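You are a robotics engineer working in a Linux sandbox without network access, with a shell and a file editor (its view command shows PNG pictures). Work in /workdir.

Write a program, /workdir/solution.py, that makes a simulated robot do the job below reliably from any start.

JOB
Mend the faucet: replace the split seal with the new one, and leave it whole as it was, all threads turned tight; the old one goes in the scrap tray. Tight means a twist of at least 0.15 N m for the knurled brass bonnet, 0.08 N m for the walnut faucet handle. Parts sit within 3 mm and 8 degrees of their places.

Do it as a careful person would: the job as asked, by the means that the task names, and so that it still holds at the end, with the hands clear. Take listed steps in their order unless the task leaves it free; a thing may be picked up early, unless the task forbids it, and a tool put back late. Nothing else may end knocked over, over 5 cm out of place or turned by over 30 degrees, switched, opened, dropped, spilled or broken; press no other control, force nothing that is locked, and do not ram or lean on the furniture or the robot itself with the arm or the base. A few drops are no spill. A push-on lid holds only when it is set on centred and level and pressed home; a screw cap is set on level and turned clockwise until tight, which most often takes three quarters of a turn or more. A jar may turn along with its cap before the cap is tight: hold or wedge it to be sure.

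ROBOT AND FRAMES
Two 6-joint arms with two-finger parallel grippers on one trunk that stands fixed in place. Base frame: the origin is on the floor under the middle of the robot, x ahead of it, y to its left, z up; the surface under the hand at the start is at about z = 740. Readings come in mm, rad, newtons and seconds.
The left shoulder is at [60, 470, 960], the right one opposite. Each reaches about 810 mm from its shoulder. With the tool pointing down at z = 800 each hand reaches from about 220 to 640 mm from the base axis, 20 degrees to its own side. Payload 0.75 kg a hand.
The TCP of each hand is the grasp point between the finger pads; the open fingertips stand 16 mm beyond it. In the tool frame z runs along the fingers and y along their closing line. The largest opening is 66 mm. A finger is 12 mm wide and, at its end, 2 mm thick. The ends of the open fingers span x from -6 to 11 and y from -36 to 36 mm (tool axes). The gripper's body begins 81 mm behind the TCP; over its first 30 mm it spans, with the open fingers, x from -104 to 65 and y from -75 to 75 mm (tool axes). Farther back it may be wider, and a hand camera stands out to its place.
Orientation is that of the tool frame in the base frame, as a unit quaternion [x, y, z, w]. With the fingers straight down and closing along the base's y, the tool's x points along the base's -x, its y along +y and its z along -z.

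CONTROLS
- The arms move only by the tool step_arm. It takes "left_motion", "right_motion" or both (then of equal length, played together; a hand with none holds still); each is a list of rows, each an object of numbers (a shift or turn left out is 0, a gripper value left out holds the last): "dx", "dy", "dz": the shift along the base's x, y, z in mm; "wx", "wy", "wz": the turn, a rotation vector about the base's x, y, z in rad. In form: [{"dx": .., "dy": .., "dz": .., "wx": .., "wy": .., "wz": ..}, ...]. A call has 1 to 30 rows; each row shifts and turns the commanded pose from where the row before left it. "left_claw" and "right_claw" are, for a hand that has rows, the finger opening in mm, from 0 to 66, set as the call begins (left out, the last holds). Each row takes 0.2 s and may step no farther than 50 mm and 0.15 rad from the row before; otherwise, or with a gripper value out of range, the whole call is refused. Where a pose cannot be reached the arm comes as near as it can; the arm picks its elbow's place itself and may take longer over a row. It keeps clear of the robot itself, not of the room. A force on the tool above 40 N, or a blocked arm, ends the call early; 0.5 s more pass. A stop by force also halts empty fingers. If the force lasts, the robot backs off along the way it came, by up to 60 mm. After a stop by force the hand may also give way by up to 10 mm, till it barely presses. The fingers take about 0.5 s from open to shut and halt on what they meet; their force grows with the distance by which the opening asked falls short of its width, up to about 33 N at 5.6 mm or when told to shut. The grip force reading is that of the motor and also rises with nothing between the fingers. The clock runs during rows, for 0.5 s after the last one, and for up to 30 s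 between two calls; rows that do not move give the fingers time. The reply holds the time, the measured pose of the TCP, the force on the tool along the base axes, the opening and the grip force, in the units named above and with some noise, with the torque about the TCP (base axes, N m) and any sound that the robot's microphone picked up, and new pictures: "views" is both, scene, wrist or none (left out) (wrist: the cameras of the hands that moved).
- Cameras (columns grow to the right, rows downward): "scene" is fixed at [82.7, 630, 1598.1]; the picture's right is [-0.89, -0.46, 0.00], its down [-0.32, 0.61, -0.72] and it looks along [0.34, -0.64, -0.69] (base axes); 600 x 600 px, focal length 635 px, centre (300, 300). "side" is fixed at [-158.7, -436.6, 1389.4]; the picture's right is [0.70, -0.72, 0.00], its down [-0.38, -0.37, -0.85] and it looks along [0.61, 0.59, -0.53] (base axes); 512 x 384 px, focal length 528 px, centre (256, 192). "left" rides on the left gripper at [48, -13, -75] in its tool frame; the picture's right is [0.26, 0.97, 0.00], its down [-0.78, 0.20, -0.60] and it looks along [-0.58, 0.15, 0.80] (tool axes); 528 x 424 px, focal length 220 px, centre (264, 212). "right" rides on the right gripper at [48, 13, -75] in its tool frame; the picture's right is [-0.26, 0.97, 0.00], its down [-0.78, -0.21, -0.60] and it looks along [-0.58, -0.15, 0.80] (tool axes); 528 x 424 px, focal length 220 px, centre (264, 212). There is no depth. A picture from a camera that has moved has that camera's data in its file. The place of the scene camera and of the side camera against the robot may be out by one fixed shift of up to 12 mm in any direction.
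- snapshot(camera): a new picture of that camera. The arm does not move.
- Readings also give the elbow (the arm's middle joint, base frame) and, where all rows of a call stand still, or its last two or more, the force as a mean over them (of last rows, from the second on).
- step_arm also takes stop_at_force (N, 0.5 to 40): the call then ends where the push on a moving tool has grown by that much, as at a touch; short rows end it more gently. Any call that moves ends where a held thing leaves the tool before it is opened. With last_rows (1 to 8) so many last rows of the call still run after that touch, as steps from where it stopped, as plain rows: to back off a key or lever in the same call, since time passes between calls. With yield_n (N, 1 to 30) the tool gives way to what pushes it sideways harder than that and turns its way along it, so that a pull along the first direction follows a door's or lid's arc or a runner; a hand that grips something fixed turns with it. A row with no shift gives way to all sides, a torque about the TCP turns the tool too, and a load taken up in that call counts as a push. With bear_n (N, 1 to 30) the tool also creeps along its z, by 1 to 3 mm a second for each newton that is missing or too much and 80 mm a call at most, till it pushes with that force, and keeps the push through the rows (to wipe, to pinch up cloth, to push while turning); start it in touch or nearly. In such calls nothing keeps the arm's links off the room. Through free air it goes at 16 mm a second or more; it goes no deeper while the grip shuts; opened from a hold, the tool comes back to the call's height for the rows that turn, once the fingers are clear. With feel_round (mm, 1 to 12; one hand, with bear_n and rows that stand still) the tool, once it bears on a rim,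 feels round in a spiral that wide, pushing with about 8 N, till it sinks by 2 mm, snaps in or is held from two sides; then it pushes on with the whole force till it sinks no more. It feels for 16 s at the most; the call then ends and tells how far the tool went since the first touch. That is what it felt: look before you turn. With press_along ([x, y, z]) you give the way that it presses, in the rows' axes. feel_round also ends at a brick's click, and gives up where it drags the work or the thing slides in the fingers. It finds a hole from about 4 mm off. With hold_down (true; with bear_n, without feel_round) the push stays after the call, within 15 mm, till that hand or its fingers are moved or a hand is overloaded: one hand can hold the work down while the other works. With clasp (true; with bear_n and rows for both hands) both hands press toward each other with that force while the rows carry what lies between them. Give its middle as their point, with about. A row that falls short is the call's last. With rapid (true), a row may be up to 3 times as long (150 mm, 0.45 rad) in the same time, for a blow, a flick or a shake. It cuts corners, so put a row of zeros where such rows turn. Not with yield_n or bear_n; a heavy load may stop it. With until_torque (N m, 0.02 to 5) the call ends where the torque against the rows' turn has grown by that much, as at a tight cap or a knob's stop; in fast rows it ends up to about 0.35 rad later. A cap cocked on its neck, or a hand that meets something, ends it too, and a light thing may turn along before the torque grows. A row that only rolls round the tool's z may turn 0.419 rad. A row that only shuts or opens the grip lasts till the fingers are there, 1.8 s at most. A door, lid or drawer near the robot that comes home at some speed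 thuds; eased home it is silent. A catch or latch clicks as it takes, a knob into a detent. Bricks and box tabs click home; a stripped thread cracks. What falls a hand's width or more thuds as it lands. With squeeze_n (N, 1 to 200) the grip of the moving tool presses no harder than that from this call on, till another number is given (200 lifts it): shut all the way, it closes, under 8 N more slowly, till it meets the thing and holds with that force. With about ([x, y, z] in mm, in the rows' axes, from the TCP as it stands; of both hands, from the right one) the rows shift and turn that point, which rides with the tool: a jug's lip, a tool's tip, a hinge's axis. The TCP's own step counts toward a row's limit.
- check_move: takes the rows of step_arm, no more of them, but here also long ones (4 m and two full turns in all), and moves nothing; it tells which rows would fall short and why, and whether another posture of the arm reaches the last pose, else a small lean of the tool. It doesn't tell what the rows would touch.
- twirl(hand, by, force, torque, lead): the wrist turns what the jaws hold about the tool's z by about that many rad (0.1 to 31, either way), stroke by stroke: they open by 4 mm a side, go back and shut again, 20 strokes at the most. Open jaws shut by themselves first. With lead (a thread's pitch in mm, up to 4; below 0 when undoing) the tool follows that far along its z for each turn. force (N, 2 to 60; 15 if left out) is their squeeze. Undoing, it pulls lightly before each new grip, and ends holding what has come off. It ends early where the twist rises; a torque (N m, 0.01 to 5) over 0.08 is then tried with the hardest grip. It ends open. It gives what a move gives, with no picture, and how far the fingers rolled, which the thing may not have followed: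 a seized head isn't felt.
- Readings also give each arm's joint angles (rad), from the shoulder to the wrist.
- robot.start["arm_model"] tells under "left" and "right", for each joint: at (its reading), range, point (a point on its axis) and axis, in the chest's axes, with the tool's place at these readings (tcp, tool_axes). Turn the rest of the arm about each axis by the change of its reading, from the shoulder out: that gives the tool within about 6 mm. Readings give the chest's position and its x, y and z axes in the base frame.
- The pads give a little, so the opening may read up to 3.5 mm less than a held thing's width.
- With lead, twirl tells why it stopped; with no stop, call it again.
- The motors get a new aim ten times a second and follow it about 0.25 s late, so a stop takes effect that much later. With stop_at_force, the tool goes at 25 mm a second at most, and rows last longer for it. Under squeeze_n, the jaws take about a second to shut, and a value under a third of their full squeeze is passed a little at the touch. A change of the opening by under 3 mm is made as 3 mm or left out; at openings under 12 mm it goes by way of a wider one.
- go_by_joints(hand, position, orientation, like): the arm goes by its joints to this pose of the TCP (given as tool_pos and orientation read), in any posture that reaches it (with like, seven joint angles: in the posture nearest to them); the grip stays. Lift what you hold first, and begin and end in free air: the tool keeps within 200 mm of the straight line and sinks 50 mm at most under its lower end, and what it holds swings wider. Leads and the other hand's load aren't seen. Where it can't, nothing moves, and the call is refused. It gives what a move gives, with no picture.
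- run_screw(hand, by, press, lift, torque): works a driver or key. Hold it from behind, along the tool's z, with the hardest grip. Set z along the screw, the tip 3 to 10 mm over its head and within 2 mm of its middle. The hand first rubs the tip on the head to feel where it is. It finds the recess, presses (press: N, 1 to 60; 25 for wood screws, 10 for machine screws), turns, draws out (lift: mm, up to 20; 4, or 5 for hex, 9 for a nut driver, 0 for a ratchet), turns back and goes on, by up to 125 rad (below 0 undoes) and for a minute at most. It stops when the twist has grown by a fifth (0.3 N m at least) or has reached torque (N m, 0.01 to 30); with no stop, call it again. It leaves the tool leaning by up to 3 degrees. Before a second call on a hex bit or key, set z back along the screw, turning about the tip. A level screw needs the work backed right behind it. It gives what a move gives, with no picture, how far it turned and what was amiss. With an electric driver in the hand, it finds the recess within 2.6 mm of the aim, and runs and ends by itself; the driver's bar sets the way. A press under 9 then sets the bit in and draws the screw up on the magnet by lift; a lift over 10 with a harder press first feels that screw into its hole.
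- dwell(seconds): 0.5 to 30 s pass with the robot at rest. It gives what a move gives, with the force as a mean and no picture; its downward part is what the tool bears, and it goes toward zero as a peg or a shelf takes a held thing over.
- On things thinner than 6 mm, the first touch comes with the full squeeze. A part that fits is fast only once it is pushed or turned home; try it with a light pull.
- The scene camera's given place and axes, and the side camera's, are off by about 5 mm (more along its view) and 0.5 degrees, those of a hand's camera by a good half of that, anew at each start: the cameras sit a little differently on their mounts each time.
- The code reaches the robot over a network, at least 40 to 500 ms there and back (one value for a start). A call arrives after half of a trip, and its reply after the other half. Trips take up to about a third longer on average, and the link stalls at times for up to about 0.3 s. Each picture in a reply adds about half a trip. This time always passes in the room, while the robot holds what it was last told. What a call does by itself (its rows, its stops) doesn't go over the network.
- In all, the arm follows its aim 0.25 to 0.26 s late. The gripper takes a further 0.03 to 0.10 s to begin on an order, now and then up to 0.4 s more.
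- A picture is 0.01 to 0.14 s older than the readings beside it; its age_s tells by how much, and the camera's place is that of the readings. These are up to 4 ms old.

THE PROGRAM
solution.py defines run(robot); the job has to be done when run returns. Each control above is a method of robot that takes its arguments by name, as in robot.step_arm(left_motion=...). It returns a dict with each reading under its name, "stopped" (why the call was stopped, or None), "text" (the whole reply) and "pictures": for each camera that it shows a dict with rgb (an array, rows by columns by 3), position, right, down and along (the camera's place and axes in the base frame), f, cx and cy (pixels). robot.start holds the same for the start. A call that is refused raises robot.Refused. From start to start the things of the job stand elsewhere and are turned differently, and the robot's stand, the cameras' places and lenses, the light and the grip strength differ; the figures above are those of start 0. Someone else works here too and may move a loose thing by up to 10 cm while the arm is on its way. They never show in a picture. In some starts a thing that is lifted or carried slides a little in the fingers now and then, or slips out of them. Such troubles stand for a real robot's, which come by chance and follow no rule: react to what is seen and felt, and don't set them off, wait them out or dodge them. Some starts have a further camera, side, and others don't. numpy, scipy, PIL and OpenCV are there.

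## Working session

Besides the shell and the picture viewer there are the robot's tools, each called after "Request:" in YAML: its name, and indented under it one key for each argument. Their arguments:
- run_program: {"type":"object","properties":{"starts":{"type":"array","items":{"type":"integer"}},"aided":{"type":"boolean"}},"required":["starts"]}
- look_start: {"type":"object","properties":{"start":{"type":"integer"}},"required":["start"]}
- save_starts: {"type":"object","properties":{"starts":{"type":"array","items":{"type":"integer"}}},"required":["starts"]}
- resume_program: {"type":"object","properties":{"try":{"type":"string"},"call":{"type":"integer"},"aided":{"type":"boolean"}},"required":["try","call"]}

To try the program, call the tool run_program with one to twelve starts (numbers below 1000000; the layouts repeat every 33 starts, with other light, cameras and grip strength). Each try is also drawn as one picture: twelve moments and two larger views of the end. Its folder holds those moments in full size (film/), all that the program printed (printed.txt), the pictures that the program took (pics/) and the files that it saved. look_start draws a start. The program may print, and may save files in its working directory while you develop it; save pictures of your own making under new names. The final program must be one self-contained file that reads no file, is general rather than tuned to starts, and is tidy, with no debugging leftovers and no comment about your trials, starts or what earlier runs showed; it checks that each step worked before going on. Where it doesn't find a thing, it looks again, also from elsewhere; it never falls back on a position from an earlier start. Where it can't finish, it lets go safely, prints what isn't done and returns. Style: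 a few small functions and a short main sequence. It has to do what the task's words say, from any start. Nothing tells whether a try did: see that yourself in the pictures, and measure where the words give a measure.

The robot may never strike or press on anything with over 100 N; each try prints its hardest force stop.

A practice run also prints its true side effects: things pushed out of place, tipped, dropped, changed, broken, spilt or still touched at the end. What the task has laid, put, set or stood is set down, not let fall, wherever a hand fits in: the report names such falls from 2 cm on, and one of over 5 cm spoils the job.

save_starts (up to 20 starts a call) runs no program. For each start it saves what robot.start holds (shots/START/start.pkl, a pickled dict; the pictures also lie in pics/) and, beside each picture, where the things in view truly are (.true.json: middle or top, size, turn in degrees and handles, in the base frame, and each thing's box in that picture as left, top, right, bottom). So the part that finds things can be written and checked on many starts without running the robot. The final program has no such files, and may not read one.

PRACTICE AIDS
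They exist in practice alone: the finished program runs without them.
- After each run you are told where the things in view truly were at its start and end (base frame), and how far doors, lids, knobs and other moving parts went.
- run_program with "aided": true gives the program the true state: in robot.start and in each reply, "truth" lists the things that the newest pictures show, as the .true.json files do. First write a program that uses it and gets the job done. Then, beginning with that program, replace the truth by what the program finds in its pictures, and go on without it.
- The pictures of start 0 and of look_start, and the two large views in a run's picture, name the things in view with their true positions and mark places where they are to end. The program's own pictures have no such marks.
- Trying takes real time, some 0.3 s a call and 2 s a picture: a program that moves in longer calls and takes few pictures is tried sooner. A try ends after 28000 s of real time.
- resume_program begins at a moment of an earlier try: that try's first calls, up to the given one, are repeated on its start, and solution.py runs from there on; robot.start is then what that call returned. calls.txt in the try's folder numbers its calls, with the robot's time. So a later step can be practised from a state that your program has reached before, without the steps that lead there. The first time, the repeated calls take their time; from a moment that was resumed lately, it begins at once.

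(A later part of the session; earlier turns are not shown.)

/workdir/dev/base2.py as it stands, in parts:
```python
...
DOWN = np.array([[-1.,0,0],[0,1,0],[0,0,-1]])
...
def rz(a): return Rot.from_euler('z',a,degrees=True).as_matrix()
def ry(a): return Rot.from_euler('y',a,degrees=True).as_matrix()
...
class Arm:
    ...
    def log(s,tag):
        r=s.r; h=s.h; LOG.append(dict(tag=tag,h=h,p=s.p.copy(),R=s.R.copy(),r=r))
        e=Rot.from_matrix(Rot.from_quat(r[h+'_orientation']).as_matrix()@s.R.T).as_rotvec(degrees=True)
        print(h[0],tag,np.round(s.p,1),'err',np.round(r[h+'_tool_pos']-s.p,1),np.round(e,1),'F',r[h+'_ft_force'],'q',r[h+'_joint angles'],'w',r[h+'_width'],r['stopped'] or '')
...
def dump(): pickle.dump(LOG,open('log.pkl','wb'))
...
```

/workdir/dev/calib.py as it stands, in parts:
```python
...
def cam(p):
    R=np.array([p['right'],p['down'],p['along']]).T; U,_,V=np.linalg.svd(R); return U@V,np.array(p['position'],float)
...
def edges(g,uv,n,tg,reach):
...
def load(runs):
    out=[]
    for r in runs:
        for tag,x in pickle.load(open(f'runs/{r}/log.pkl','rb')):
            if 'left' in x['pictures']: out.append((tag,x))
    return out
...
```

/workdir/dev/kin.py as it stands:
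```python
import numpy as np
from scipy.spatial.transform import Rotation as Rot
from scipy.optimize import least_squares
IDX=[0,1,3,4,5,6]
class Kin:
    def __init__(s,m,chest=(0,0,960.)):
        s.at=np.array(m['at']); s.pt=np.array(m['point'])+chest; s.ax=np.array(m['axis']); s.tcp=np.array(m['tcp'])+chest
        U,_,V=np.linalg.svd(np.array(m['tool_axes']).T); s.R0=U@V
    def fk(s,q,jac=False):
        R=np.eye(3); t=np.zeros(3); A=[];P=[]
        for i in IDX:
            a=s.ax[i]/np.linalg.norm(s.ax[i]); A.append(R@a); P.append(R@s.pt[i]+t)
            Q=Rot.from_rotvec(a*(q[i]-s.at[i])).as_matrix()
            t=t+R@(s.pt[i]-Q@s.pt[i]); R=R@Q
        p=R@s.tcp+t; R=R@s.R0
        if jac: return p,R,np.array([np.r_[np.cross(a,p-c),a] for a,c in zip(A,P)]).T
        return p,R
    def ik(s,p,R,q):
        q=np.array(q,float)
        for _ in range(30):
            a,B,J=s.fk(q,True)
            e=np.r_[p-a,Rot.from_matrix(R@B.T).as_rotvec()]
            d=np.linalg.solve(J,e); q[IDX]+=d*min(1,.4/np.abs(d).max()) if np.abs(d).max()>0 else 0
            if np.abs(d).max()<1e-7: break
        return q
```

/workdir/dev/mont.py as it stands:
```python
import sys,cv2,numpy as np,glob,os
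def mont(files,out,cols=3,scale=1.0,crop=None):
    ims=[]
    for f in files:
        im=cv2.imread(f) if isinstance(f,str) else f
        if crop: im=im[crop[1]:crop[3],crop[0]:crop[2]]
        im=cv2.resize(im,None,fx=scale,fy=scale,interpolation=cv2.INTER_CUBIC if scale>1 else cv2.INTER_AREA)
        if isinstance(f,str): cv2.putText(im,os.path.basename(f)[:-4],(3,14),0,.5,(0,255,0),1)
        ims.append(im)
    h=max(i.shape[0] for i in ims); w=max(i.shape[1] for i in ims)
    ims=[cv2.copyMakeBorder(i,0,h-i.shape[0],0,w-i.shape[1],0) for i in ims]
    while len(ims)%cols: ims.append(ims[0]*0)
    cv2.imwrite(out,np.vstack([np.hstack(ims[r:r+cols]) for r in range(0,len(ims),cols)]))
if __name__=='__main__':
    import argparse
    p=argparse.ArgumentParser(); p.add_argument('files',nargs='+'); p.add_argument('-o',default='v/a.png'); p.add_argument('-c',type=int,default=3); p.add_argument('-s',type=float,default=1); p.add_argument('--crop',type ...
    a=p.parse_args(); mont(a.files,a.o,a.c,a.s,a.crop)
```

```bash
cd /workdir; cat > dev/e4.py <<'E'
def run(robot):
    h='left'; K=Kin(robot.start['arm_model'][h]); r=robot.start; out=[]
    def Q(r): return np.array(r[h+'_joint angles'])
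    robot.step_arm(right_motion=[dict(dy=-30.,dz=-5.)]*6)
    p=np.array([400,90,1000.]); R=rz(-48)@ry(-12)@DOWN
    r=robot.go_by_joints(hand=h,position=p.tolist(),orientation=Rot.from_matrix(R).as_quat().tolist()); print(r['text'][-600:])
    qc=K.ik(p,R,Q(r)); out.append(('gbj',qc.copy(),Q(r)))
    def to(q,tag,n=1,still=1,**kw):
        nonlocal p,R,qc
        p2,R2=K.fk(q); d=np.r_[p2-p,Rot.from_matrix(R2@R.T).as_rotvec()]/n
        r=robot.step_arm(left_motion=[dict(zip(['dx','dy','dz','wx','wy','wz'],map(float,d)))]*n+[dict(dx=0.)]*still,**kw)
        p,R,qc=p2,R2,q.copy(); out.append((tag,qc.copy(),Q(r),r[h+'_ft_force'],r[h+'_wrist_torque'])); return r
    q0=qc.copy()
    for j,a in zip(IDX,(3,8,7,4,5,4)):
        for k in (6,5,4,3,2,1,0,-1,-2,-3,-4,-3,-2,-1,0,1,2,0):
            q=q0.copy(); q[j]+=k*a*1e-3; to(q,'j%d'%j)
    for k in range(3): r=robot.dwell(seconds=5); out.append(('dwell',qc.copy(),Q(r)))
    for c in (30,66,30,66): to(qc,'claw',left_claw=c)
    for i,(dz,n) in enumerate([(-30,1),(30,1),(-30,10),(30,10),(-3,1),(-30,1)]):
        to(K.ik(p+[0,0,dz],R,qc),'z%d n%d'%(dz,n),n)
    for i in range(2):
        r=robot.go_by_joints(hand=h,position=p.tolist(),orientation=Rot.from_matrix(R).as_quat().tolist()); out.append(('gbj',qc.copy(),Q(r)))
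        to(qc,'zero')
    pickle.dump(out,open('out.pkl','wb'))
    pics=[]
    robot.go_by_joints(hand='right',position=[300,-130,1000],orientation=Rot.from_matrix(rz(90)@ry(-60)@DOWN).as_quat().tolist())
    for yaw in(0,45,90,135,180,-90):
        R=rz(-45+yaw-20*(yaw==180))@DOWN
        r=robot.go_by_joints(hand=h,position=[300,130,950],orientation=Rot.from_matrix(R).as_quat().tolist())
        pics.append((r,robot.snapshot(camera='right')['pictures']['right'],robot.snapshot(camera='scene')['pictures']['scene']))
    pickle.dump(pics,open('pics.pkl','wb'))
E
cat dev/base2.py dev/kin.py dev/e4.py > solution.py
python3 - <<'E'
import json,glob,numpy as np
for i in range(33):
    th={}
    for f in glob.glob(f'shots/{i}/pics/*.true.json'):
        for t in json.load(open(f))['things']: th[t['name']]=t
    if i==0: print(th)
    if 'leaflet' in th: l=th['leaflet']; print(i,np.array(l['centre'])[:2]-th['walnut faucet handle']['centre'][:2],{k:v for k,v in l.items() if k not in('name','box','centre')})
E
```

```text
{'new seal': {'name': 'new seal', 'centre': [318.0, -73.0, 744.0], 'size': [20.0, 20.0, 9.0], 'yaw': 6.0, 'tilt': 0, 'foot_top_z': [740.0, 749.0], 'box': [144, 95, 157, 108]}, 'knurled brass bonnet': {'name': 'knurled brass bonnet', 'centre': [470.0, 110.0, 845.0], 'size': [32.0, 32.0, 31.0], 'yaw': -90.0, 'tilt': 0, 'foot_top_z': [830.0, 861.0], 'box': [229, 206, 246, 225]}, 'walnut faucet handle': {'name': 'walnut faucet handle', 'centre': [470.0, 110.0, 908.0], 'size': [31.0, 31.0, 84.0], 'yaw': -90.0, 'tilt': 0, 'foot_top_z': [866.0, 950.0], 'box': [221, 220, 243, 265]}, 'scrap': {'name': 'scrap', 'top': [451.0, -19.0, 744.0], 'size': [114.0, 84.0], 'yaw': 6.0}, 'peg board': {'name': 'peg board', 'centre': [311.0, 241.0, 751.0], 'size': [250.0, 70.0, 22.0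], 'yaw': -100.0, 'tilt': 0, 'foot_top_z': [740.0, 762.0], 'box': [253, 85, 388, 168]}, 'scrap tray': {'name': 'scrap tray', 'centre': [451.0, -19.0, 753.0], 'size': [120.0, 90.0, 26.0], 'yaw': 6.0, 'tilt': 0, 'foot_top_z': [740.0, 766.0], 'box': [154, 145, 207, 202]}}
2 [219.  28.] {'size': [420.0, 193.0, 265.0], 'yaw': -93.0, 'tilt': 0, 'foot_top_z': [740.0, 1005.0]}
3 [215.  92.] {'size': [420.0, 193.0, 265.0], 'yaw': -86.0, 'tilt': 0, 'foot_top_z': [740.0, 1005.0]}
9 [195.  83.] {'size': [420.0, 193.0, 265.0], 'yaw': -92.0, 'tilt': 0, 'foot_top_z': [740.0, 1005.0]}
12 [192.  31.] {'size': [420.0, 193.0, 265.0], 'yaw': -91.0, 'tilt': 0, 'foot_top_z': [740.0, 1005.0]}
16 [209.  28.] {'size': [420.0, 193.0, 265.0], 'yaw': -88.0, 'tilt': 0, 'foot_top_z': [740.0, 1005.0]}
20 [201.  28.] {'size': [420.0, 193.0, 265.0], 'yaw': -100.0, 'tilt': 0, 'foot_top_z': [740.0, 1005.0]}
29 [217.  -9.] {'size': [420.0, 193.0, 265.0], 'yaw': -94.0, 'tilt': 0, 'foot_top_z': [740.0, 1005.0]}
31 [211.  28.] {'size': [420.0, 193.0, 265.0], 'yaw': -91.0, 'tilt': 0, 'foot_top_z': [740.0, 1005.0]}
```

Request:
run_program:
  starts: [24]

```text
start 24: the program ran to its end; ended at 199 s after 146 calls; force stops 0; side effects: none; picture: runs/010_start24/film.png
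truly, at the start (base frame, mm): new seal middle [388.0, 3.0, 744.0], turned 4.0 degrees; knurled brass bonnet middle [470.0, 60.0, 845.0], turned -90.0 degrees; walnut faucet handle middle [470.0, 60.0, 908.0], turned -90.0 degrees; scrap top [433.0, -97.0, 744.0], turned 88.0 degrees; scrap tray middle [433.0, -97.0, 753.0], turned 88.0 degrees
truly, at the end (base frame, mm): new seal middle [388.0, 3.0, 744.0], turned 4.0 degrees; knurled brass bonnet middle [470.0, 60.0, 845.0], turned -90.0 degrees; walnut faucet handle middle [470.0, 60.0, 908.0], turned -90.0 degrees; scrap top [433.0, -97.0, 744.0], turned 88.0 degrees; scrap tray middle [433.0, -97.0, 753.0], turned 88.0 degrees; peg board middle [507.0, 313.0, 751.0], turned -111.0 degrees
: [-0.8, 0.7, 4.0]
left_wrist_torque: [0.15, 0.1, -0.03]
left_width: 66.1
left_grasp_force: 0.0
left_joint angles: [0.841, 0.394, 0.0, 1.248, 0.0, 1.304, 0.009]
left_elbow: [173.1, 342.8, 1214.1]
right_tool_pos: [263.9, -297.2, 1072.0]
right_orientation: [-0.001, 1.0, -0.005, -0.005]
right_ft_force: [7.7, 8.0, 6.1]
right_wrist_torque: [-0.37, 0.19, -0.03]
right_width: 66.1
right_grasp_force: 0.0
right_joint angles: [0.703, -0.293, 0.0, 1.838, 0.0, 1.611, 0.702]
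right_elbow: [37.9, -489.0, 1264.1]
chest position: [-0.2, 0.1, 960.1]
chest axes: [[1.0, 0.0, 0.0], [0.0, 1.0, 0.0], [0.0, 0.0, 1.0]]
```

```bash
cd /workdir; cat > dev/an7.py <<'E'
import sys; sys.path.insert(0,'dev')
from calib import *
from kin import *
np.set_printoptions(precision=1,suppress=True,linewidth=200)
O=pickle.load(open('runs/010_start24/out.pkl','rb')); q0=O[0][1]
for j in IDX:
    rows=[o for o in O if o[0]=='j%d'%j]
    print(j,'cmd',np.round([(o[1][j]-q0[j])*1e3 for o in rows]).astype(int)); print(j,'  q',np.round([(o[2][j]-q0[j])*1e3 for o in rows]).astype(int))
for o in O:
    if o[0][0]!='j': print(o[0],'e',(o[1]-o[2])[IDX]*1e3,'q',(o[2]-q0)[IDX]*1e3)
P=pickle.load(open('runs/010_start24/pics.pkl','rb'))
mont([x[1]['rgb'][...,::-1] for x in P],'v/a.png',3)
E
python3 dev/an7.py
```

```text
0 cmd [ 18  15  12   9   6   3   0  -3  -6  -9 -12  -9  -6  -3   0   3   6   0]
0   q [16 16 16 11  9  4  4  2 -3 -5 -8 -8 -8 -5 -5 -1  2  2]
1 cmd [ 48  40  32  24  16   8   0  -8 -16 -24 -32 -24 -16  -8   0   8  16   0]
1   q [53 53 53 53 53 46 34 24 18 11 -3 -3 -3 -1  4  8 22 22]
3 cmd [ 42  35  28  21  14   7   0  -7 -14 -21 -28 -21 -14  -7   0   7  14   0]
3   q [ 45  43  34  33  27  15  15   3   1  -9 -15 -15  -6  -4   1  13  13  13]
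4 cmd [ 24  20  16  12   8   4   0  -4  -8 -12 -16 -12  -8  -4   0   4   8   0]
4   q [ 22  20  20  15  13  10   8  -2  -2  -4 -16 -15 -13 -11   1   1   4   3]
5 cmd [ 30  25  20  15  10   5   0  -5 -10 -15 -20 -15 -10  -5   0   5  10   0]
5   q [ 27  27  27  16  16   6   4   1 -12 -12 -12 -12 -12 -10  -5   6   6   2]
6 cmd [ 24  20  16  12   8   4   0  -4  -8 -12 -16 -12  -8  -4   0   4   8   0]
6   q [16 18 18 18 14 13  4 -3 -3 -8 -8 -8 -8 -8 -1 -1  4  4]
gbj e [ 0.3 -3.9 -2.8 -0.7 -6.4 -6.2] q [-0.3  3.9  2.8  0.7  6.4  6.2]
dwell e [  0.3 -21.9  -5.8   2.3   0.6  -4.2] q [-0.3 21.9  5.8 -2.3 -0.6  4.2]
dwell e [  0.3 -21.9  -5.8   2.3   0.6  -4.2] q [-0.3 21.9  5.8 -2.3 -0.6  4.2]
dwell e [  0.3 -21.9  -5.8   2.3   0.6  -4.2] q [-0.3 21.9  5.8 -2.3 -0.6  4.2]
claw e [  0.3 -21.9  -5.8   1.3   0.6  -4.2] q [-0.3 21.9  5.8 -1.3 -0.6  4.2]
claw e [  0.3 -21.9  -5.8  -2.7   0.6  -4.2] q [-0.3 21.9  5.8  2.7 -0.6  4.2]
claw e [  0.3 -21.9  -5.8   1.3   0.6  -4.2] q [-0.3 21.9  5.8 -1.3 -0.6  4.2]
claw e [  0.3 -21.9  -5.8  -0.7   0.6  -4.2] q [-0.3 21.9  5.8  0.7 -0.6  4.2]
z-30 n1 e [ 0.3 -9.5  3.5 -0.7 -7.  -4.1] q [ -0.3  21.9  77.8   0.7 -86.6   4.2]
z30 n1 e [  0.3 -21.9 -12.8  -0.7   2.6  -4.2] q [-0.3 21.9 12.8  0.7 -2.6  4.2]
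z-30 n10 e [ 0.3 -9.5  3.5 -0.7 -7.  -4.1] q [ -0.3  21.9  77.8   0.7 -86.6   4.2]
z30 n10 e [  0.3 -21.9 -16.8  -0.7   5.6  -4.2] q [-0.3 21.9 16.8  0.7 -5.6  4.2]
z-3 n1 e [  0.3 -21.1  -8.   -0.7  -2.   -4.2] q [-0.3 21.9 16.8  0.7 -7.6  4.2]
z-30 n1 e [ 0.3 -7.8 -1.2 -0.7 -2.1 -4.1] q [  -0.3   21.9   89.8    0.7 -100.6    4.2]
gbj e [ 0.3 -7.8 -1.2 -0.7 -2.1 -4.1] q [  -0.3   21.9   89.8    0.7 -100.6    4.2]
zero e [ 0.3 -7.8 -1.2 -0.7 -2.1 -4.1] q [  -0.3   21.9   89.8    0.7 -100.6    4.2]
gbj e [ 0.3 -7.8 -1.2 -0.7 -2.1 -4.1] q [  -0.3   21.9   89.8    0.7 -100.6    4.2]
zero e [ 0.3 -7.8 -1.2 -0.7 -2.1 -4.1] q [  -0.3   21.9   89.8    0.7 -100.6    4.2]
```

View /workdir/v/a.png

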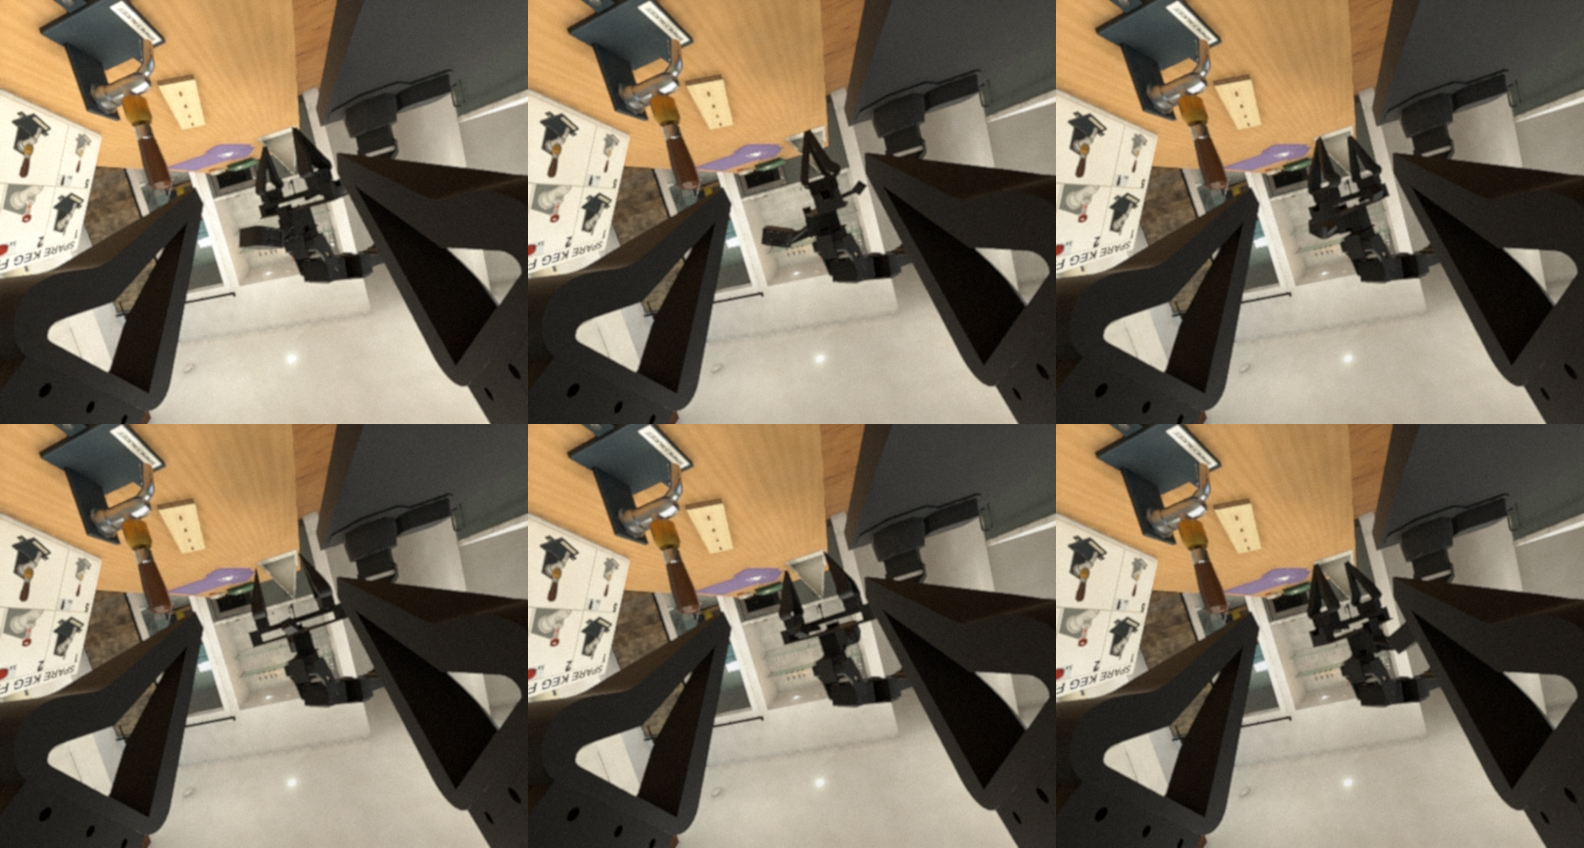

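```bash
cd /workdir
cat > dev/an8.py <<'E'
import sys; sys.path.insert(0,'dev')
from calib import *
P=pickle.load(open('runs/010_start24/pics.pkl','rb'))
B=[((-7,-38,-30),(12,38,16)),((-14,-50,-55),(18,50,-30)),((-25,-66,-81),(22,66,-55)),((-28,-76,-110),(24,76,-81)),((-45,-35,-200),(35,35,-110)),((-106,-25,-150),(-28,25,-88)),((24,-30,-110),(66,5,-70))]
ims=[]
for r,p,sc in P:
  for p in(p,sc):
    Rt=Rot.from_quat(r['left_orientation']).as_matrix(); pt=np.array(r['left_tool_pos']); R,t=cam(p); s=4 if p['f']<300 else 3.2
    pr=lambda X: (np.array([p['cx'],p['cy']])+p['f']*((X@Rt.T+pt-t)@R)[...,:2]/((X@Rt.T+pt-t)@R)[...,2:])*s
    im=cv2.resize((255*(p['rgb'][...,::-1]/255)**.55).astype('u1'),None,fx=s,fy=s,interpolation=cv2.INTER_CUBIC)
    for lo,hi in B:
        C=np.array([[ (lo,hi)[i>>k&1][k] for k in range(3)] for i in range(8)],float); uv=pr(C).astype(int)
        for i in range(8):
            for k in range(3):
                if not i>>k&1: cv2.line(im,tuple(map(int,uv[i])),tuple(map(int,uv[i|1<<k])),(0,255,0),1)
    c=pr(np.array([0,0,-90.])).astype(int); ims.append(cv2.getRectSubPix(im,(500,700),tuple(map(float,c))))
mont([ims[i] for i in(2,6,0)],'v/a.png',3)
E
python3 dev/an8.py
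```

```text
(no output)
```

View /workdir/v/a.png

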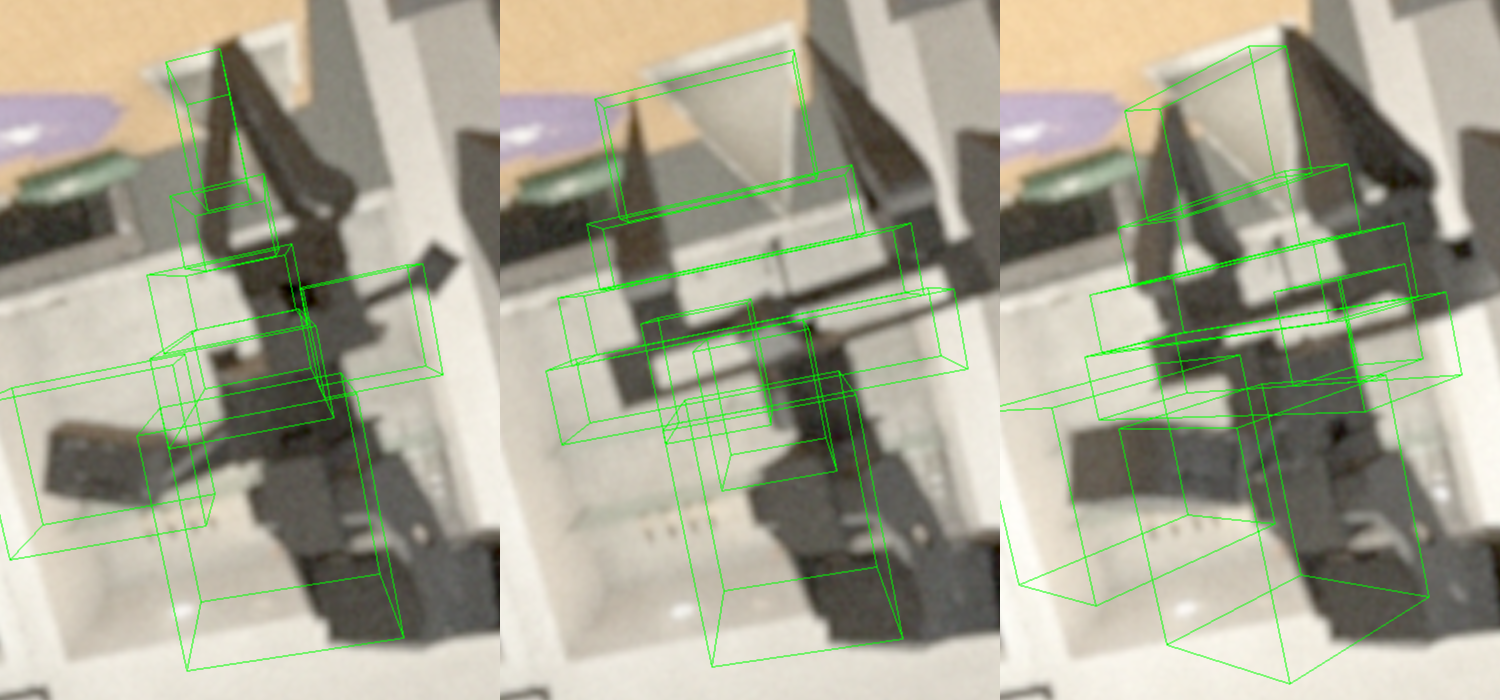

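```bash
cd /workdir
cat > dev/an9.py <<'E'
import sys; sys.path.insert(0,'dev')
from calib import *
ims=[]
for s in (3,24):
    L=pickle.load(open(f'runs/009_start{s}/log.pkl','rb'))
    P=[l['r']['pictures']['left']['rgb'] for l in L[3:12] if 'left' in l['r']['pictures']]
    M=np.sort(P,0)[-2]; ims.append(cv2.resize(M[120:240,140:380,::-1],None,fx=3.3,fy=3.3,interpolation=cv2.INTER_CUBIC))
for k in (33,35):
    ims.append(cv2.resize((255*(L[k]['r']['pictures']['left']['rgb'][120:240,140:380,::-1]/255)**.6).astype('u1'),None,fx=3.3,fy=3.3,interpolation=cv2.INTER_CUBIC)); print(L[k]['r']['left_width'])
mont(ims,'v/a.png',2)
E
python3 dev/an9.py; ls runs/008_start0/pics/*left.png | tail -30 | tr '\n' ' '; ls runs/006_start0/pics/*left.png | tr '\n' ' '
```

```text
30.1
0.0
runs/008_start0/pics/197_left.png runs/008_start0/pics/198_left.png runs/008_start0/pics/199_left.png runs/008_start0/pics/200_left.png runs/008_start0/pics/202_left.png runs/008_start0/pics/203_left.png runs/008_start0/pics/204_left.png runs/008_start0/pics/205_left.png runs/008_start0/pics/206_left.png runs/008_start0/pics/207_left.png runs/008_start0/pics/208_left.png runs/008_start0/pics/209_left.png runs/008_start0/pics/211_left.png runs/008_start0/pics/213_left.png runs/008_start0/pics/214_left.png runs/008_start0/pics/215_left.png runs/008_start0/pics/216_left.png runs/008_start0/pics/217_left.png runs/008_start0/pics/219_left.png runs/008_start0/pics/221_left.png runs/008_start0/pics/222_left.png runs/006_start0/pics/081_left.png runs/006_start0/pics/087_left.png runs/006_start0/pics/088_left.png runs/006_start0/pics/090_left.png 
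```

View /workdir/v/a.png

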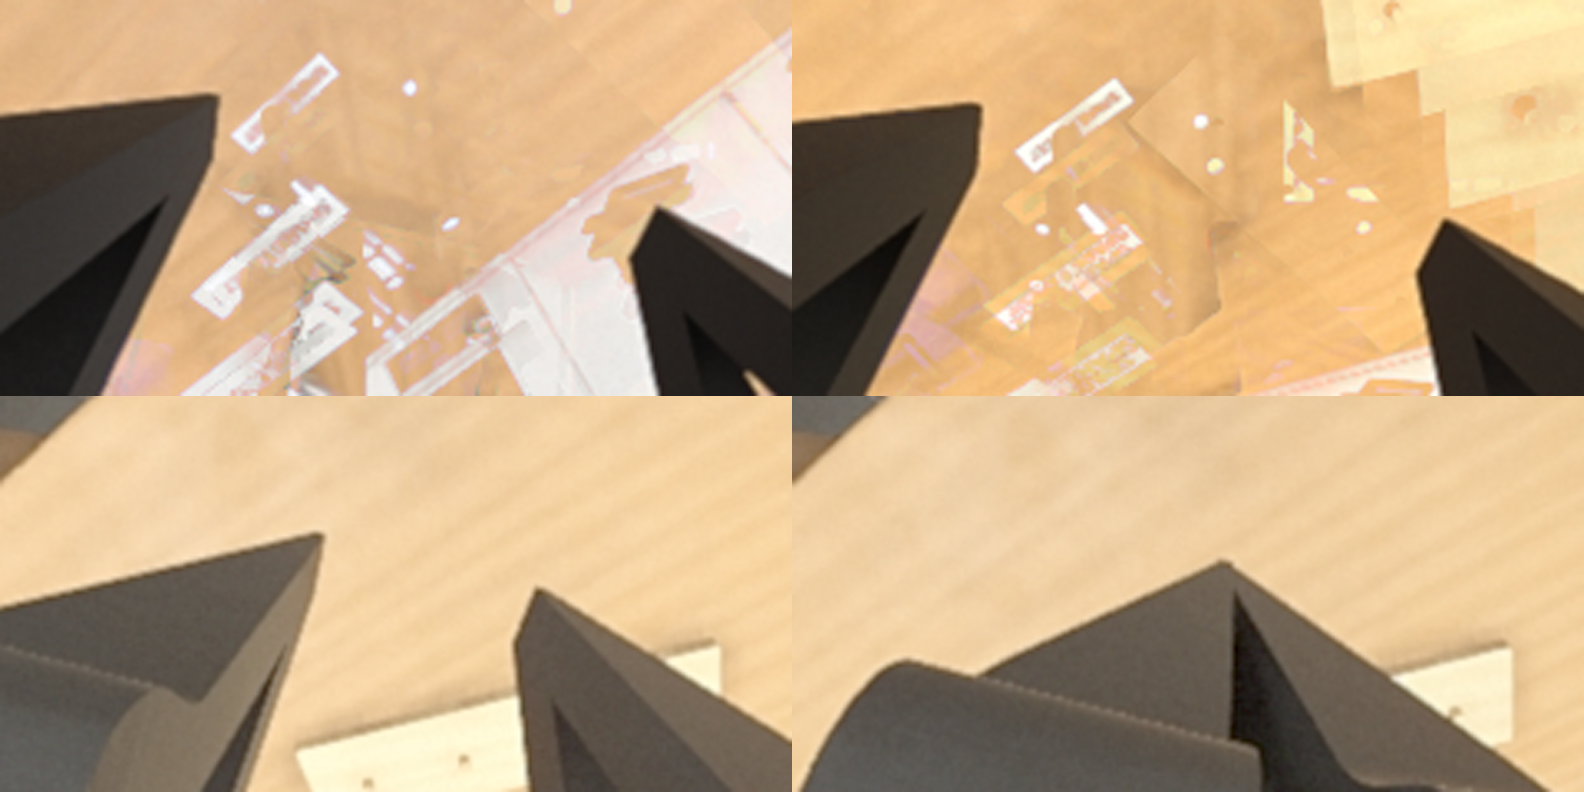

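```bash
cd /workdir
mkdir -p src; cat > src/10_geometry.py <<'E'
"""Mend the faucet: take off handle, bonnet and friction ring, change the seal, build it up again.

Lengths are in mm and angles in rad. Places are given in the faucet's frame: the origin lies on the
table under the stem, x points from the spout to the upright, z is up. A pose of a hand is
(x, y, z, yaw, tilt): yaw counts from the direction away from the shoulder, and tilt swings the
fingertips forward about their closing line, which so stays level.
"""
import cv2
import numpy as np
from scipy.optimize import least_squares
from scipy.spatial.transform import Rotation

norm = np.linalg.norm
DOWN = np.diag([-1.0, 1.0, -1.0])
TIP = 16.0  # the fingertips stand this far beyond the TCP


class Trouble(Exception):
    """A step did not work."""


# ---------------------------------------------------------------- geometry

def turn(vector):
    return cv2.Rodrigues(np.array(vector, float))[0]


def frame(rotation, origin):
    T = np.eye(4)
    T[:3, :3], T[:3, 3] = rotation, origin
    return T


def shifted(six):
    return frame(turn(six[3:6]), six[:3])


def inverse(T):
    return frame(T[:3, :3].T, -T[:3, :3].T @ T[:3, 3])


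def carry(T, points):
    return np.asarray(points, float) @ T[:3, :3].T + T[:3, 3]


def difference(A, B):
    """Shift and rotation vector that lead from frame A to frame B."""
    return np.r_[B[:3, 3] - A[:3, 3], Rotation.from_matrix(B[:3, :3] @ A[:3, :3].T).as_rotvec()]


def squared_up(axes):
    u, _, v = np.linalg.svd(np.transpose(axes))
    return u @ v


def unit(vectors):
    return vectors / (norm(vectors, axis=-1, keepdims=True) + 1e-9)


def circle(count):
    angles = (np.arange(count) + 0.5) * 2 * np.pi / count
    return np.stack([np.cos(angles), np.sin(angles), 0 * angles], 1)


def grid(*axes):
    return np.stack(np.meshgrid(*axes, indexing="ij"), -1).astype(float)


class Chain:
    """Kinematics of one arm, as its readings tell them."""

    def __init__(self, start, hand):
        model = start["arm_model"][hand]
        used = [i for i, axis in enumerate(model["axis"]) if norm(axis) > 0.5]
        chest = np.array(start["chest position"], float)
        self.at = np.array(model["at"])[used]
        self.limits = np.array(model["range"])[used]
        self.points = np.array(model["point"])[used] + chest
        self.axes = unit(np.array(model["axis"])[used])
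        self.home = frame(squared_up(model["tool_axes"]), model["tcp"] + chest)

    def forward(self, q, jacobian=False):
        R, t, axes, points = np.eye(3), np.zeros(3), [], []
        for axis, point, angle in zip(self.axes, self.points, q - self.at):
            axes.append(R @ axis)
            points.append(R @ point + t)
            R = R @ turn(axis * angle)
            t = points[-1] - R @ point
        T = frame(R, t) @ self.home
        if jacobian:
            return T, np.c_[np.cross(axes, T[:3, 3] - points), axes].T
        return T

    def solve(self, T, q):
        """The joint angles near q that give the frame T; None where it is out of reach."""
        for _ in range(25):
            here, J = self.forward(q, True)
            step = np.linalg.lstsq(J, difference(here, T), rcond=None)[0]
            q = q + step * min(1.0, 0.4 / (np.abs(step).max() + 1e-12))
            if np.abs(step).max() < 1e-4:
                return q
        return None

E
python3 - <<'E'
import pickle
s=pickle.load(open('/workdir/shots/3/start.pkl','rb'))
print([k for k in s]); print({k:v for k,v in s['pictures']['left'].items() if k!='rgb'})
for i in range(33):
    s=pickle.load(open(f'/workdir/shots/{i}/start.pkl','rb')); print(s['pictures']['left']['f'],s['pictures']['right']['f'],s['chest position'],end=' | ')
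L=pickle.load(open('/workdir/runs/009_start3/log.pkl','rb'))
import sys; sys.path.insert(0,'/workdir/src'); exec(open('/workdir/src/10_geometry.py').read())
np.set_printoptions(precision=3,suppress=True)
for l in L[:8]+L[-3:]:
    r=l['r']; h=l['h']
    if h in r['pictures']:
        p=r['pictures'][h]; C=frame(squared_up([p['right'],p['down'],p['along']]),p['position']); T=frame(Rotation.from_quat(r[h+'_orientation']).as_matrix(),r[h+'_tool_pos']); X=inverse(T)@C
        print(h,X[:3,3],X[:3,:3].T.ravel())
E
```

```text
['stopped', 'text', 'time_s', 'left_tool_pos', 'left_orientation', 'left_ft_force', 'left_wrist_torque', 'left_width', 'left_grasp_force', 'left_joint angles', 'left_elbow', 'right_tool_pos', 'right_orientation', 'right_ft_force', 'right_wrist_torque', 'right_width', 'right_grasp_force', 'right_joint angles', 'right_elbow', 'chest position', 'chest axes', 'pictures', 'arm_model']
{'position': array([ 227.9,   73.6, 1172.1]), 'right': array([-0.2521,  0.9676,  0.0127]), 'down': array([0.7808, 0.1956, 0.5933]), 'along': array([ 0.5716,  0.1595, -0.8049]), 'f': 220.4, 'cx': 264.0, 'cy': 212.0, 'age_s': 0.119}
220.4 220.4 [-0.0, -0.1, 960.0] | 220.4 220.4 [-0.0, -0.0, 959.9] | 220.4 220.4 [-0.2, -0.1, 960.2] | 220.4 220.4 [0.0, 0.1, 959.9] | 220.4 220.4 [-0.1, -0.1, 960.0] | 220.4 220.4 [-0.2, 0.1, 960.1] | 220.4 220.4 [-0.0, -0.1, 959.9] | 220.4 220.4 [0.0, 0.1, 959.9] | 220.4 220.4 [-0.1, -0.0, 960.1] | 220.4 220.4 [0.0, 0.0, 960.0] | 220.4 220.4 [-0.1, 0.1, 960.1] | 220.4 220.4 [-0.1, -0.1, 959.8] | 220.4 220.4 [0.0, 0.1, 960.0] | 220.4 220.4 [0.0, 0.1, 960.0] | 220.4 220.4 [0.1, -0.1, 959.9] | 220.4 220.4 [-0.0, 0.1, 960.1] | 220.4 220.4 [-0.0, -0.0, 960.1] | 220.4 220.4 [-0.1, -0.1, 960.0] | 220.4 220.4 [-0.0, 0.0, 959.9] | 220.4 220.4 [0.1, 0.0, 959.9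] | 220.4 220.4 [0.1, -0.1, 960.0] | 220.4 220.4 [0.1, 0.1, 960.0] | 220.4 220.4 [0.0, -0.0, 960.1] | 220.4 220.4 [-0.1, -0.0, 960.0] | 220.4 220.4 [-0.2, 0.1, 960.1] | 220.4 220.4 [0.0, 0.1, 959.9] | 220.4 220.4 [0.2, 0.0, 960.1] | 220.4 220.4 [0.1, 0.2, 960.2] | 220.4 220.4 [-0.1, -0.1, 960.1] | 220.4 220.4 [0.0, 0.1, 959.9] | 220.4 220.4 [0.0, 0.1, 959.9] | 220.4 220.4 [0.0, -0.0, 959.8] | 220.4 220.4 [0.1, 0.1, 959.9] | left [ 47.685 -12.716 -72.772] [ 0.256  0.967  0.    -0.776  0.206 -0.596 -0.576  0.152  0.803]
right [ 47.647  13.535 -75.217] [-0.257  0.966  0.001 -0.777 -0.206 -0.596 -0.575 -0.154  0.803]
left [ 47.894 -12.613 -72.605] [ 0.255  0.967 -0.    -0.775  0.204 -0.598 -0.578  0.153  0.802]
left [ 47.774 -12.654 -72.662] [ 0.254  0.967  0.    -0.775  0.204 -0.598 -0.578  0.152  0.802]
left [ 47.641 -12.443 -72.799] [ 0.256  0.967  0.002 -0.775  0.206 -0.597 -0.577  0.151  0.802]
left [ 47.906 -12.415 -72.387] [ 0.256  0.967  0.002 -0.775  0.206 -0.598 -0.578  0.151  0.802]
left [ 47.688 -12.363 -72.537] [ 0.256  0.967  0.    -0.776  0.205 -0.597 -0.577  0.152  0.802]
right [ 48.022  13.373 -74.667] [-0.256  0.967  0.001 -0.776 -0.204 -0.597 -0.577 -0.153  0.802]
right [ 48.076  13.463 -74.966] [-0.255  0.967  0.001 -0.777 -0.204 -0.596 -0.576 -0.153  0.803]
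right [ 48.127  13.549 -74.964] [-0.255  0.967  0.002 -0.776 -0.204 -0.596 -0.576 -0.153  0.803]
```

```bash
cd /workdir; cat > src/20_edges.py <<'E'

# ---------------------------------------------------------------- pictures and edges

class View:
    """A picture of a hand's camera, with the joint angles at which it was taken."""

    def __init__(self, picture, q, width):
        self.rgb = picture["rgb"].astype(np.float32)
        self.lens = picture["f"]
        self.centre = np.array([picture["cx"], picture["cy"]]) - 0.5
        self.q, self.width = q, width
        self.pose, self.focal = np.eye(4), self.lens
        self.marks = None

    def project(self, points, pose=None, focal=None):
        pose = self.pose if pose is None else pose
        seen = (points - pose[:3, 3]) @ pose[:3, :3]
        return self.centre + (focal or self.focal) * seen[..., :2] / np.maximum(seen[..., 2:], 1.0)


def sample(image, pixels, outside=np.nan):
    flat = pixels.reshape(-1, pixels.shape[-2], 2).astype(np.float32)
    values = cv2.remap(image, flat[..., 0], flat[..., 1], cv2.INTER_LINEAR, borderValue=[outside] * 4)
    return values.reshape(pixels.shape[:-1] + image.shape[2:])


def line(a, b, bright, count):
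    """Edge samples from a to b: rows of (point, direction, way to the bright side)."""
    a, b = np.array(a, float), np.array(b, float)
    share = 0.05 + 0.9 * (np.arange(count)[:, None] + 0.5) / count
    return np.stack(np.broadcast_arrays(a + share * (b - a), unit(b - a), np.array(bright, float)), 1)


def rim(centre, radius, count, outward=1):
    """Edge samples round a level circle."""
    c = circle(count)
    return np.stack([centre + radius * c, c[:, [1, 0, 2]] * [-1, 1, 0], outward * c], 1)


def find_edges(view, image, edges, reach, pose=None):
    """Search across each edge for the step in brightness. Gives its pixel, normal and height."""
    at = view.project(edges[:, 0], pose)
    along = unit(view.project(edges[:, 0] + 0.1 * edges[:, 1], pose) - at)
    normal = along[:, ::-1] * [1, -1]
    normal *= np.sign(((view.project(edges[:, 0] + 0.1 * edges[:, 2], pose) - at) * normal).sum(1))[:, None]
    steps = np.arange(-reach - 1.5, reach + 1.6, 0.25)
    across = at[:, None] + normal[:, None] * steps[:, None]
    profile = np.mean([sample(image, across + side * along[:, None]) for side in (-0.8, 0, 0.8)], 0)
    rise, steps = profile[:, 6:] - profile[:, :-6], steps[3:-3]
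    rise[~np.isfinite(rise).all(1)] = 0
    best = (rise * np.exp(-0.5 * (steps / reach / 1.3) ** 2)).argmax(1)
    height = rise[np.arange(len(best)), best]
    weight = np.clip(rise - 0.5 * height[:, None], 0, None) * (np.abs(steps - steps[best, None]) < 1.6)
    offset = (weight * steps).sum(1) / (weight.sum(1) + 1e-6)
    return at + normal * offset[:, None], normal, height


def mark(view, image, edges, reach, least, pose=None):
    """The edges that show in the picture, as (model points, pixels, normals)."""
    pixels, normals, heights = find_edges(view, image, edges, reach, pose)
    shown = heights > least
    return edges[shown, 0], pixels[shown], normals[shown]


def misfit(view, marks, pose=None, focal=None):
    points, pixels, normals = marks
    return ((view.project(points, pose, focal) - pixels) * normals).sum(1)


def robust_fit(residuals, spread, start=None, scale=0.3):
    """Least squares that shrugs off stray edges, with each unknown held near 0 by its spread."""
    spread = np.array(spread, float)

    def terms(x):
        r = residuals(x * spread)
        return np.r_[np.sign(r) * scale * np.sqrt(np.log1p((r / scale) ** 2)), x]
    first = np.zeros(len(spread)) if start is None else start / spread
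    return least_squares(terms, first, max_nfev=30, xtol=1e-4, ftol=1e-5).x * spread

E
cat > dev/core.py <<'E'
import glob,pickle,sys,json
sys.path.insert(0,'/workdir/dev')
for _f in sorted(glob.glob('/workdir/src/*.py')): exec(compile(open(_f).read(),_f,'exec'))
from mont import mont
np.set_printoptions(precision=2,suppress=True,linewidth=200)
def truth(i):
    th={}
    for f in glob.glob(f'/workdir/shots/{i%33}/pics/*.true.json'):
        for t in json.load(open(f))['things']: th[t['name']]=t
    return th
def campose(p): return frame(squared_up([p['right'],p['down'],p['along']]),p['position'])
def toolpose(r,h): return frame(Rotation.from_quat(r[h+'_orientation']).as_matrix(),r[h+'_tool_pos'])
def show(view,pts=(),s=3,c=None,size=(520,400),gamma=1,pose=None,px=()):
    im=cv2.resize((255*(view.rgb[...,::-1]/255)**gamma).astype('u1'),None,fx=s,fy=s,interpolation=cv2.INTER_CUBIC)
    uv=view.project(np.array(pts).reshape(-1,3),pose)
    for a in uv: cv2.circle(im,tuple(map(int,np.clip((a+.5)*s,-9999,9999))),1,(0,255,0),-1)
    for a in px: cv2.circle(im,tuple(map(int,(a+.5)*s)),1,(255,0,255),-1)
    c=uv.mean(0) if c is None else np.array(c)
    return cv2.getRectSubPix(im,size,tuple(map(float,c*s)))
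E
cat > dev/fing.py <<'E'
from core import *
G0=dict(xa=8.,xb=-3.,k1=.2,k2=.35,k3=.25,t=1.5,w0=0.,z2=0.)
def fingers(G,w):
    E=[]; L=26
    for s in(-1,1):
        y=s*(w/2+G['w0'])
        E+=[line([G['xa']-1.5,y,16],[G['xb']+1.5,y,16],[0,-s*.5,1],8),line([G['xb']-2*G['k1'],y,14],[G['xb']-L*G['k1'],y,16-L],[-1,-s,0],16),
            line([G['xa']+3*G['k2'],y+s*(G['t']+3*G['k3']),13],[G['xa']+L*G['k2'],y+s*(G['t']+L*G['k3']),16-L],[1,0,1],16)]
    return np.concatenate(E)
data=[]
for s in (3,21,1,24,13,30,6,25):
    L=pickle.load(open(f'runs/009_start{s}/log.pkl','rb'))
    for h in('left','right'):
        R=[l['r'] for l in L if l['h']==h and h in l['r']['pictures']]
        X=inverse(toolpose(R[1],h))@campose(R[1]['pictures'][h])
        v=View(R[1]['pictures'][h],None,np.mean([r[h+'_width'] for r in R[:7]])); v.rgb=np.sort([r['pictures'][h]['rgb'] for r in R[:8]],0)[-2].astype('f4'); V=[v]
        V+=[View(r['pictures'][h],None,r[h+'_width']) for r in R if 25<r[h+'_width']<60 and h=='left']
        data.append([s,h,X,V,np.zeros(6)])
G=dict(G0)
def pose(d,x): return frame(d[2][:3,:3]@turn(x[3:]),d[2][:3,3]+x[:3])
for reach in(14,10,6,4,2,2):
    M=[[find_edges(v,v.rgb[...,0].copy(),fingers(G,v.width),reach,pose(d,d[4])) for v in d[3]] for d in data]
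    def res(G,d,x,m): return np.concatenate([misfit(v,(fingers(G,v.width)[:,0],a,n),pose(d,x))[hh>35] for v,(a,n,hh) in zip(d[3],m)])
    keys=[k for k in G if k!='z2']
    def fun(z):
        H=dict(G); H.update(zip(keys,z)); X=z[len(keys):].reshape(-1,6)
        return np.concatenate([res(H,d,x,m) for d,x,m in zip(data,X,M)]+[(X/[3,3,3,.006,.006,.006]).ravel()*.5])
    z=np.r_[[G[k] for k in keys],np.ravel([d[4] for d in data])]
    for it in range(3):
        r=fun(z); J=np.array([(fun(z+np.eye(len(z))[i]*1e-5)-r)/1e-5 for i in range(len(z))]).T; w=1/(1+(r/(.15*reach))**2); w[-96:]=1
        z-=np.linalg.solve(J.T@(J*w[:,None])+1e-6*np.eye(len(z)),J.T@(w*r))
    G.update(zip(keys,z))
    for d,x in zip(data,z[len(keys):].reshape(-1,6)): d[4]=x
    print({k:round(float(v),3) for k,v in G.items()},np.median(abs(fun(z))))
for d in data: print(d[0],d[1],'given',d[2][:3,3],'fit',pose(d,d[4])[:3,3],'rot',d[4][3:]*57.3, 'w',d[3][0].width)
mont([show(v,fingers(G,v.width)[:,0],pose=pose(d,d[4]),size=(790,400),c=(262,185)) for d in data[:2] for v in d[3]],'v/a.png',2)
E
time python3 dev/fing.py
```

```text
{'xa': 6.852, 'xb': -3.374, 'k1': 0.145, 'k2': 0.235, 'k3': 0.373, 't': 0.224, 'w0': 0.919, 'z2': 0.0} 0.24692351428518883
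{'xa': 7.235, 'xb': -3.336, 'k1': 0.145, 'k2': 0.235, 'k3': 0.334, 't': -0.031, 'w0': 0.767, 'z2': 0.0} 0.1691826659512079
{'xa': 7.231, 'xb': -3.299, 'k1': 0.146, 'k2': 0.233, 'k3': 0.342, 't': 0.101, 'w0': 0.76, 'z2': 0.0} 0.15409412523539318
{'xa': 7.265, 'xb': -3.281, 'k1': 0.145, 'k2': 0.23, 'k3': 0.354, 't': 0.114, 'w0': 0.756, 'z2': 0.0} 0.1477407808615202
{'xa': 7.341, 'xb': -3.231, 'k1': 0.14, 'k2': 0.224, 'k3': 0.373, 't': 0.152, 'w0': 0.735, 'z2': 0.0} 0.1383468294668553
{'xa': 7.352, 'xb': -3.228, 'k1': 0.137, 'k2': 0.224, 'k3': 0.374, 't': 0.196, 'w0': 0.724, 'z2': 0.0} 0.1346199548673446
3 left given [ 47.89 -12.61 -72.6 ] fit [ 50.57 -16.17 -83.97] rot [ 0.21 -0.53 -0.52] w 66.0
3 right given [ 47.88  13.69 -75.12] fit [ 46.1   12.61 -75.62] rot [0.04 0.39 0.51] w 66.0
21 left given [ 48.39 -12.91 -73.93] fit [ 47.44 -12.14 -74.58] rot [ 0.13 -0.6  -0.03] w 65.89999999999999
21 right given [ 47.58  13.19 -75.1 ] fit [ 49.32  11.82 -77.81] rot [0.02 0.42 0.12] w 65.89999999999999
1 left given [ 48.66 -12.44 -74.26] fit [ 47.21  -9.42 -78.24] rot [ 0.03 -0.21 -0.28] w 65.89999999999999
1 right given [ 47.92  13.4  -74.7 ] fit [ 44.98  11.31 -74.81] rot [-0.1   0.4   0.66] w 65.89999999999999
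24 left given [ 48.57 -12.6  -74.  ] fit [ 49.73 -13.5  -78.65] rot [ 0.47 -0.54 -0.25] w 66.10000000000001
24 right given [ 48.1   13.63 -74.84] fit [ 51.05  11.56 -77.  ] rot [0.17 0.37 0.14] w 66.10000000000001
13 left given [ 48.36 -12.94 -74.2 ] fit [ 45.18 -10.39 -71.74] rot [ 0.14 -0.67 -0.18] w 66.10000000000001
13 right given [ 47.91  13.37 -74.55] fit [ 46.14  13.36 -75.46] rot [-0.07  0.46  0.41] w 66.10000000000001
30 left given [ 48.71 -12.55 -73.79] fit [ 50.62 -10.07 -81.54] rot [ 0.15 -0.25 -0.46] w 65.89999999999999
30 right given [ 47.81  13.39 -74.96] fit [ 50.01  11.59 -78.17] rot [-0.03  0.41 -0.05] w 65.89999999999999
6 left given [ 48.27 -12.82 -74.42] fit [ 44.19 -10.79 -75.33] rot [-0.03 -0.48 -0.46] w 66.10000000000001
6 right given [ 47.93  13.26 -74.71] fit [ 48.56  12.61 -75.13] rot [0.2  0.43 0.19] w 66.10000000000001
25 left given [ 48.33 -12.54 -74.05] fit [ 49.02 -12.51 -74.98] rot [ 0.31 -0.66 -0.26] w 65.89999999999999
25 right given [ 47.76  13.28 -75.23] fit [ 49.96  10.56 -74.64] rot [0.14 0.31 0.05] w 65.89999999999999
real	0m13.715s
user	0m15.393s
sys	0m0.248s
```

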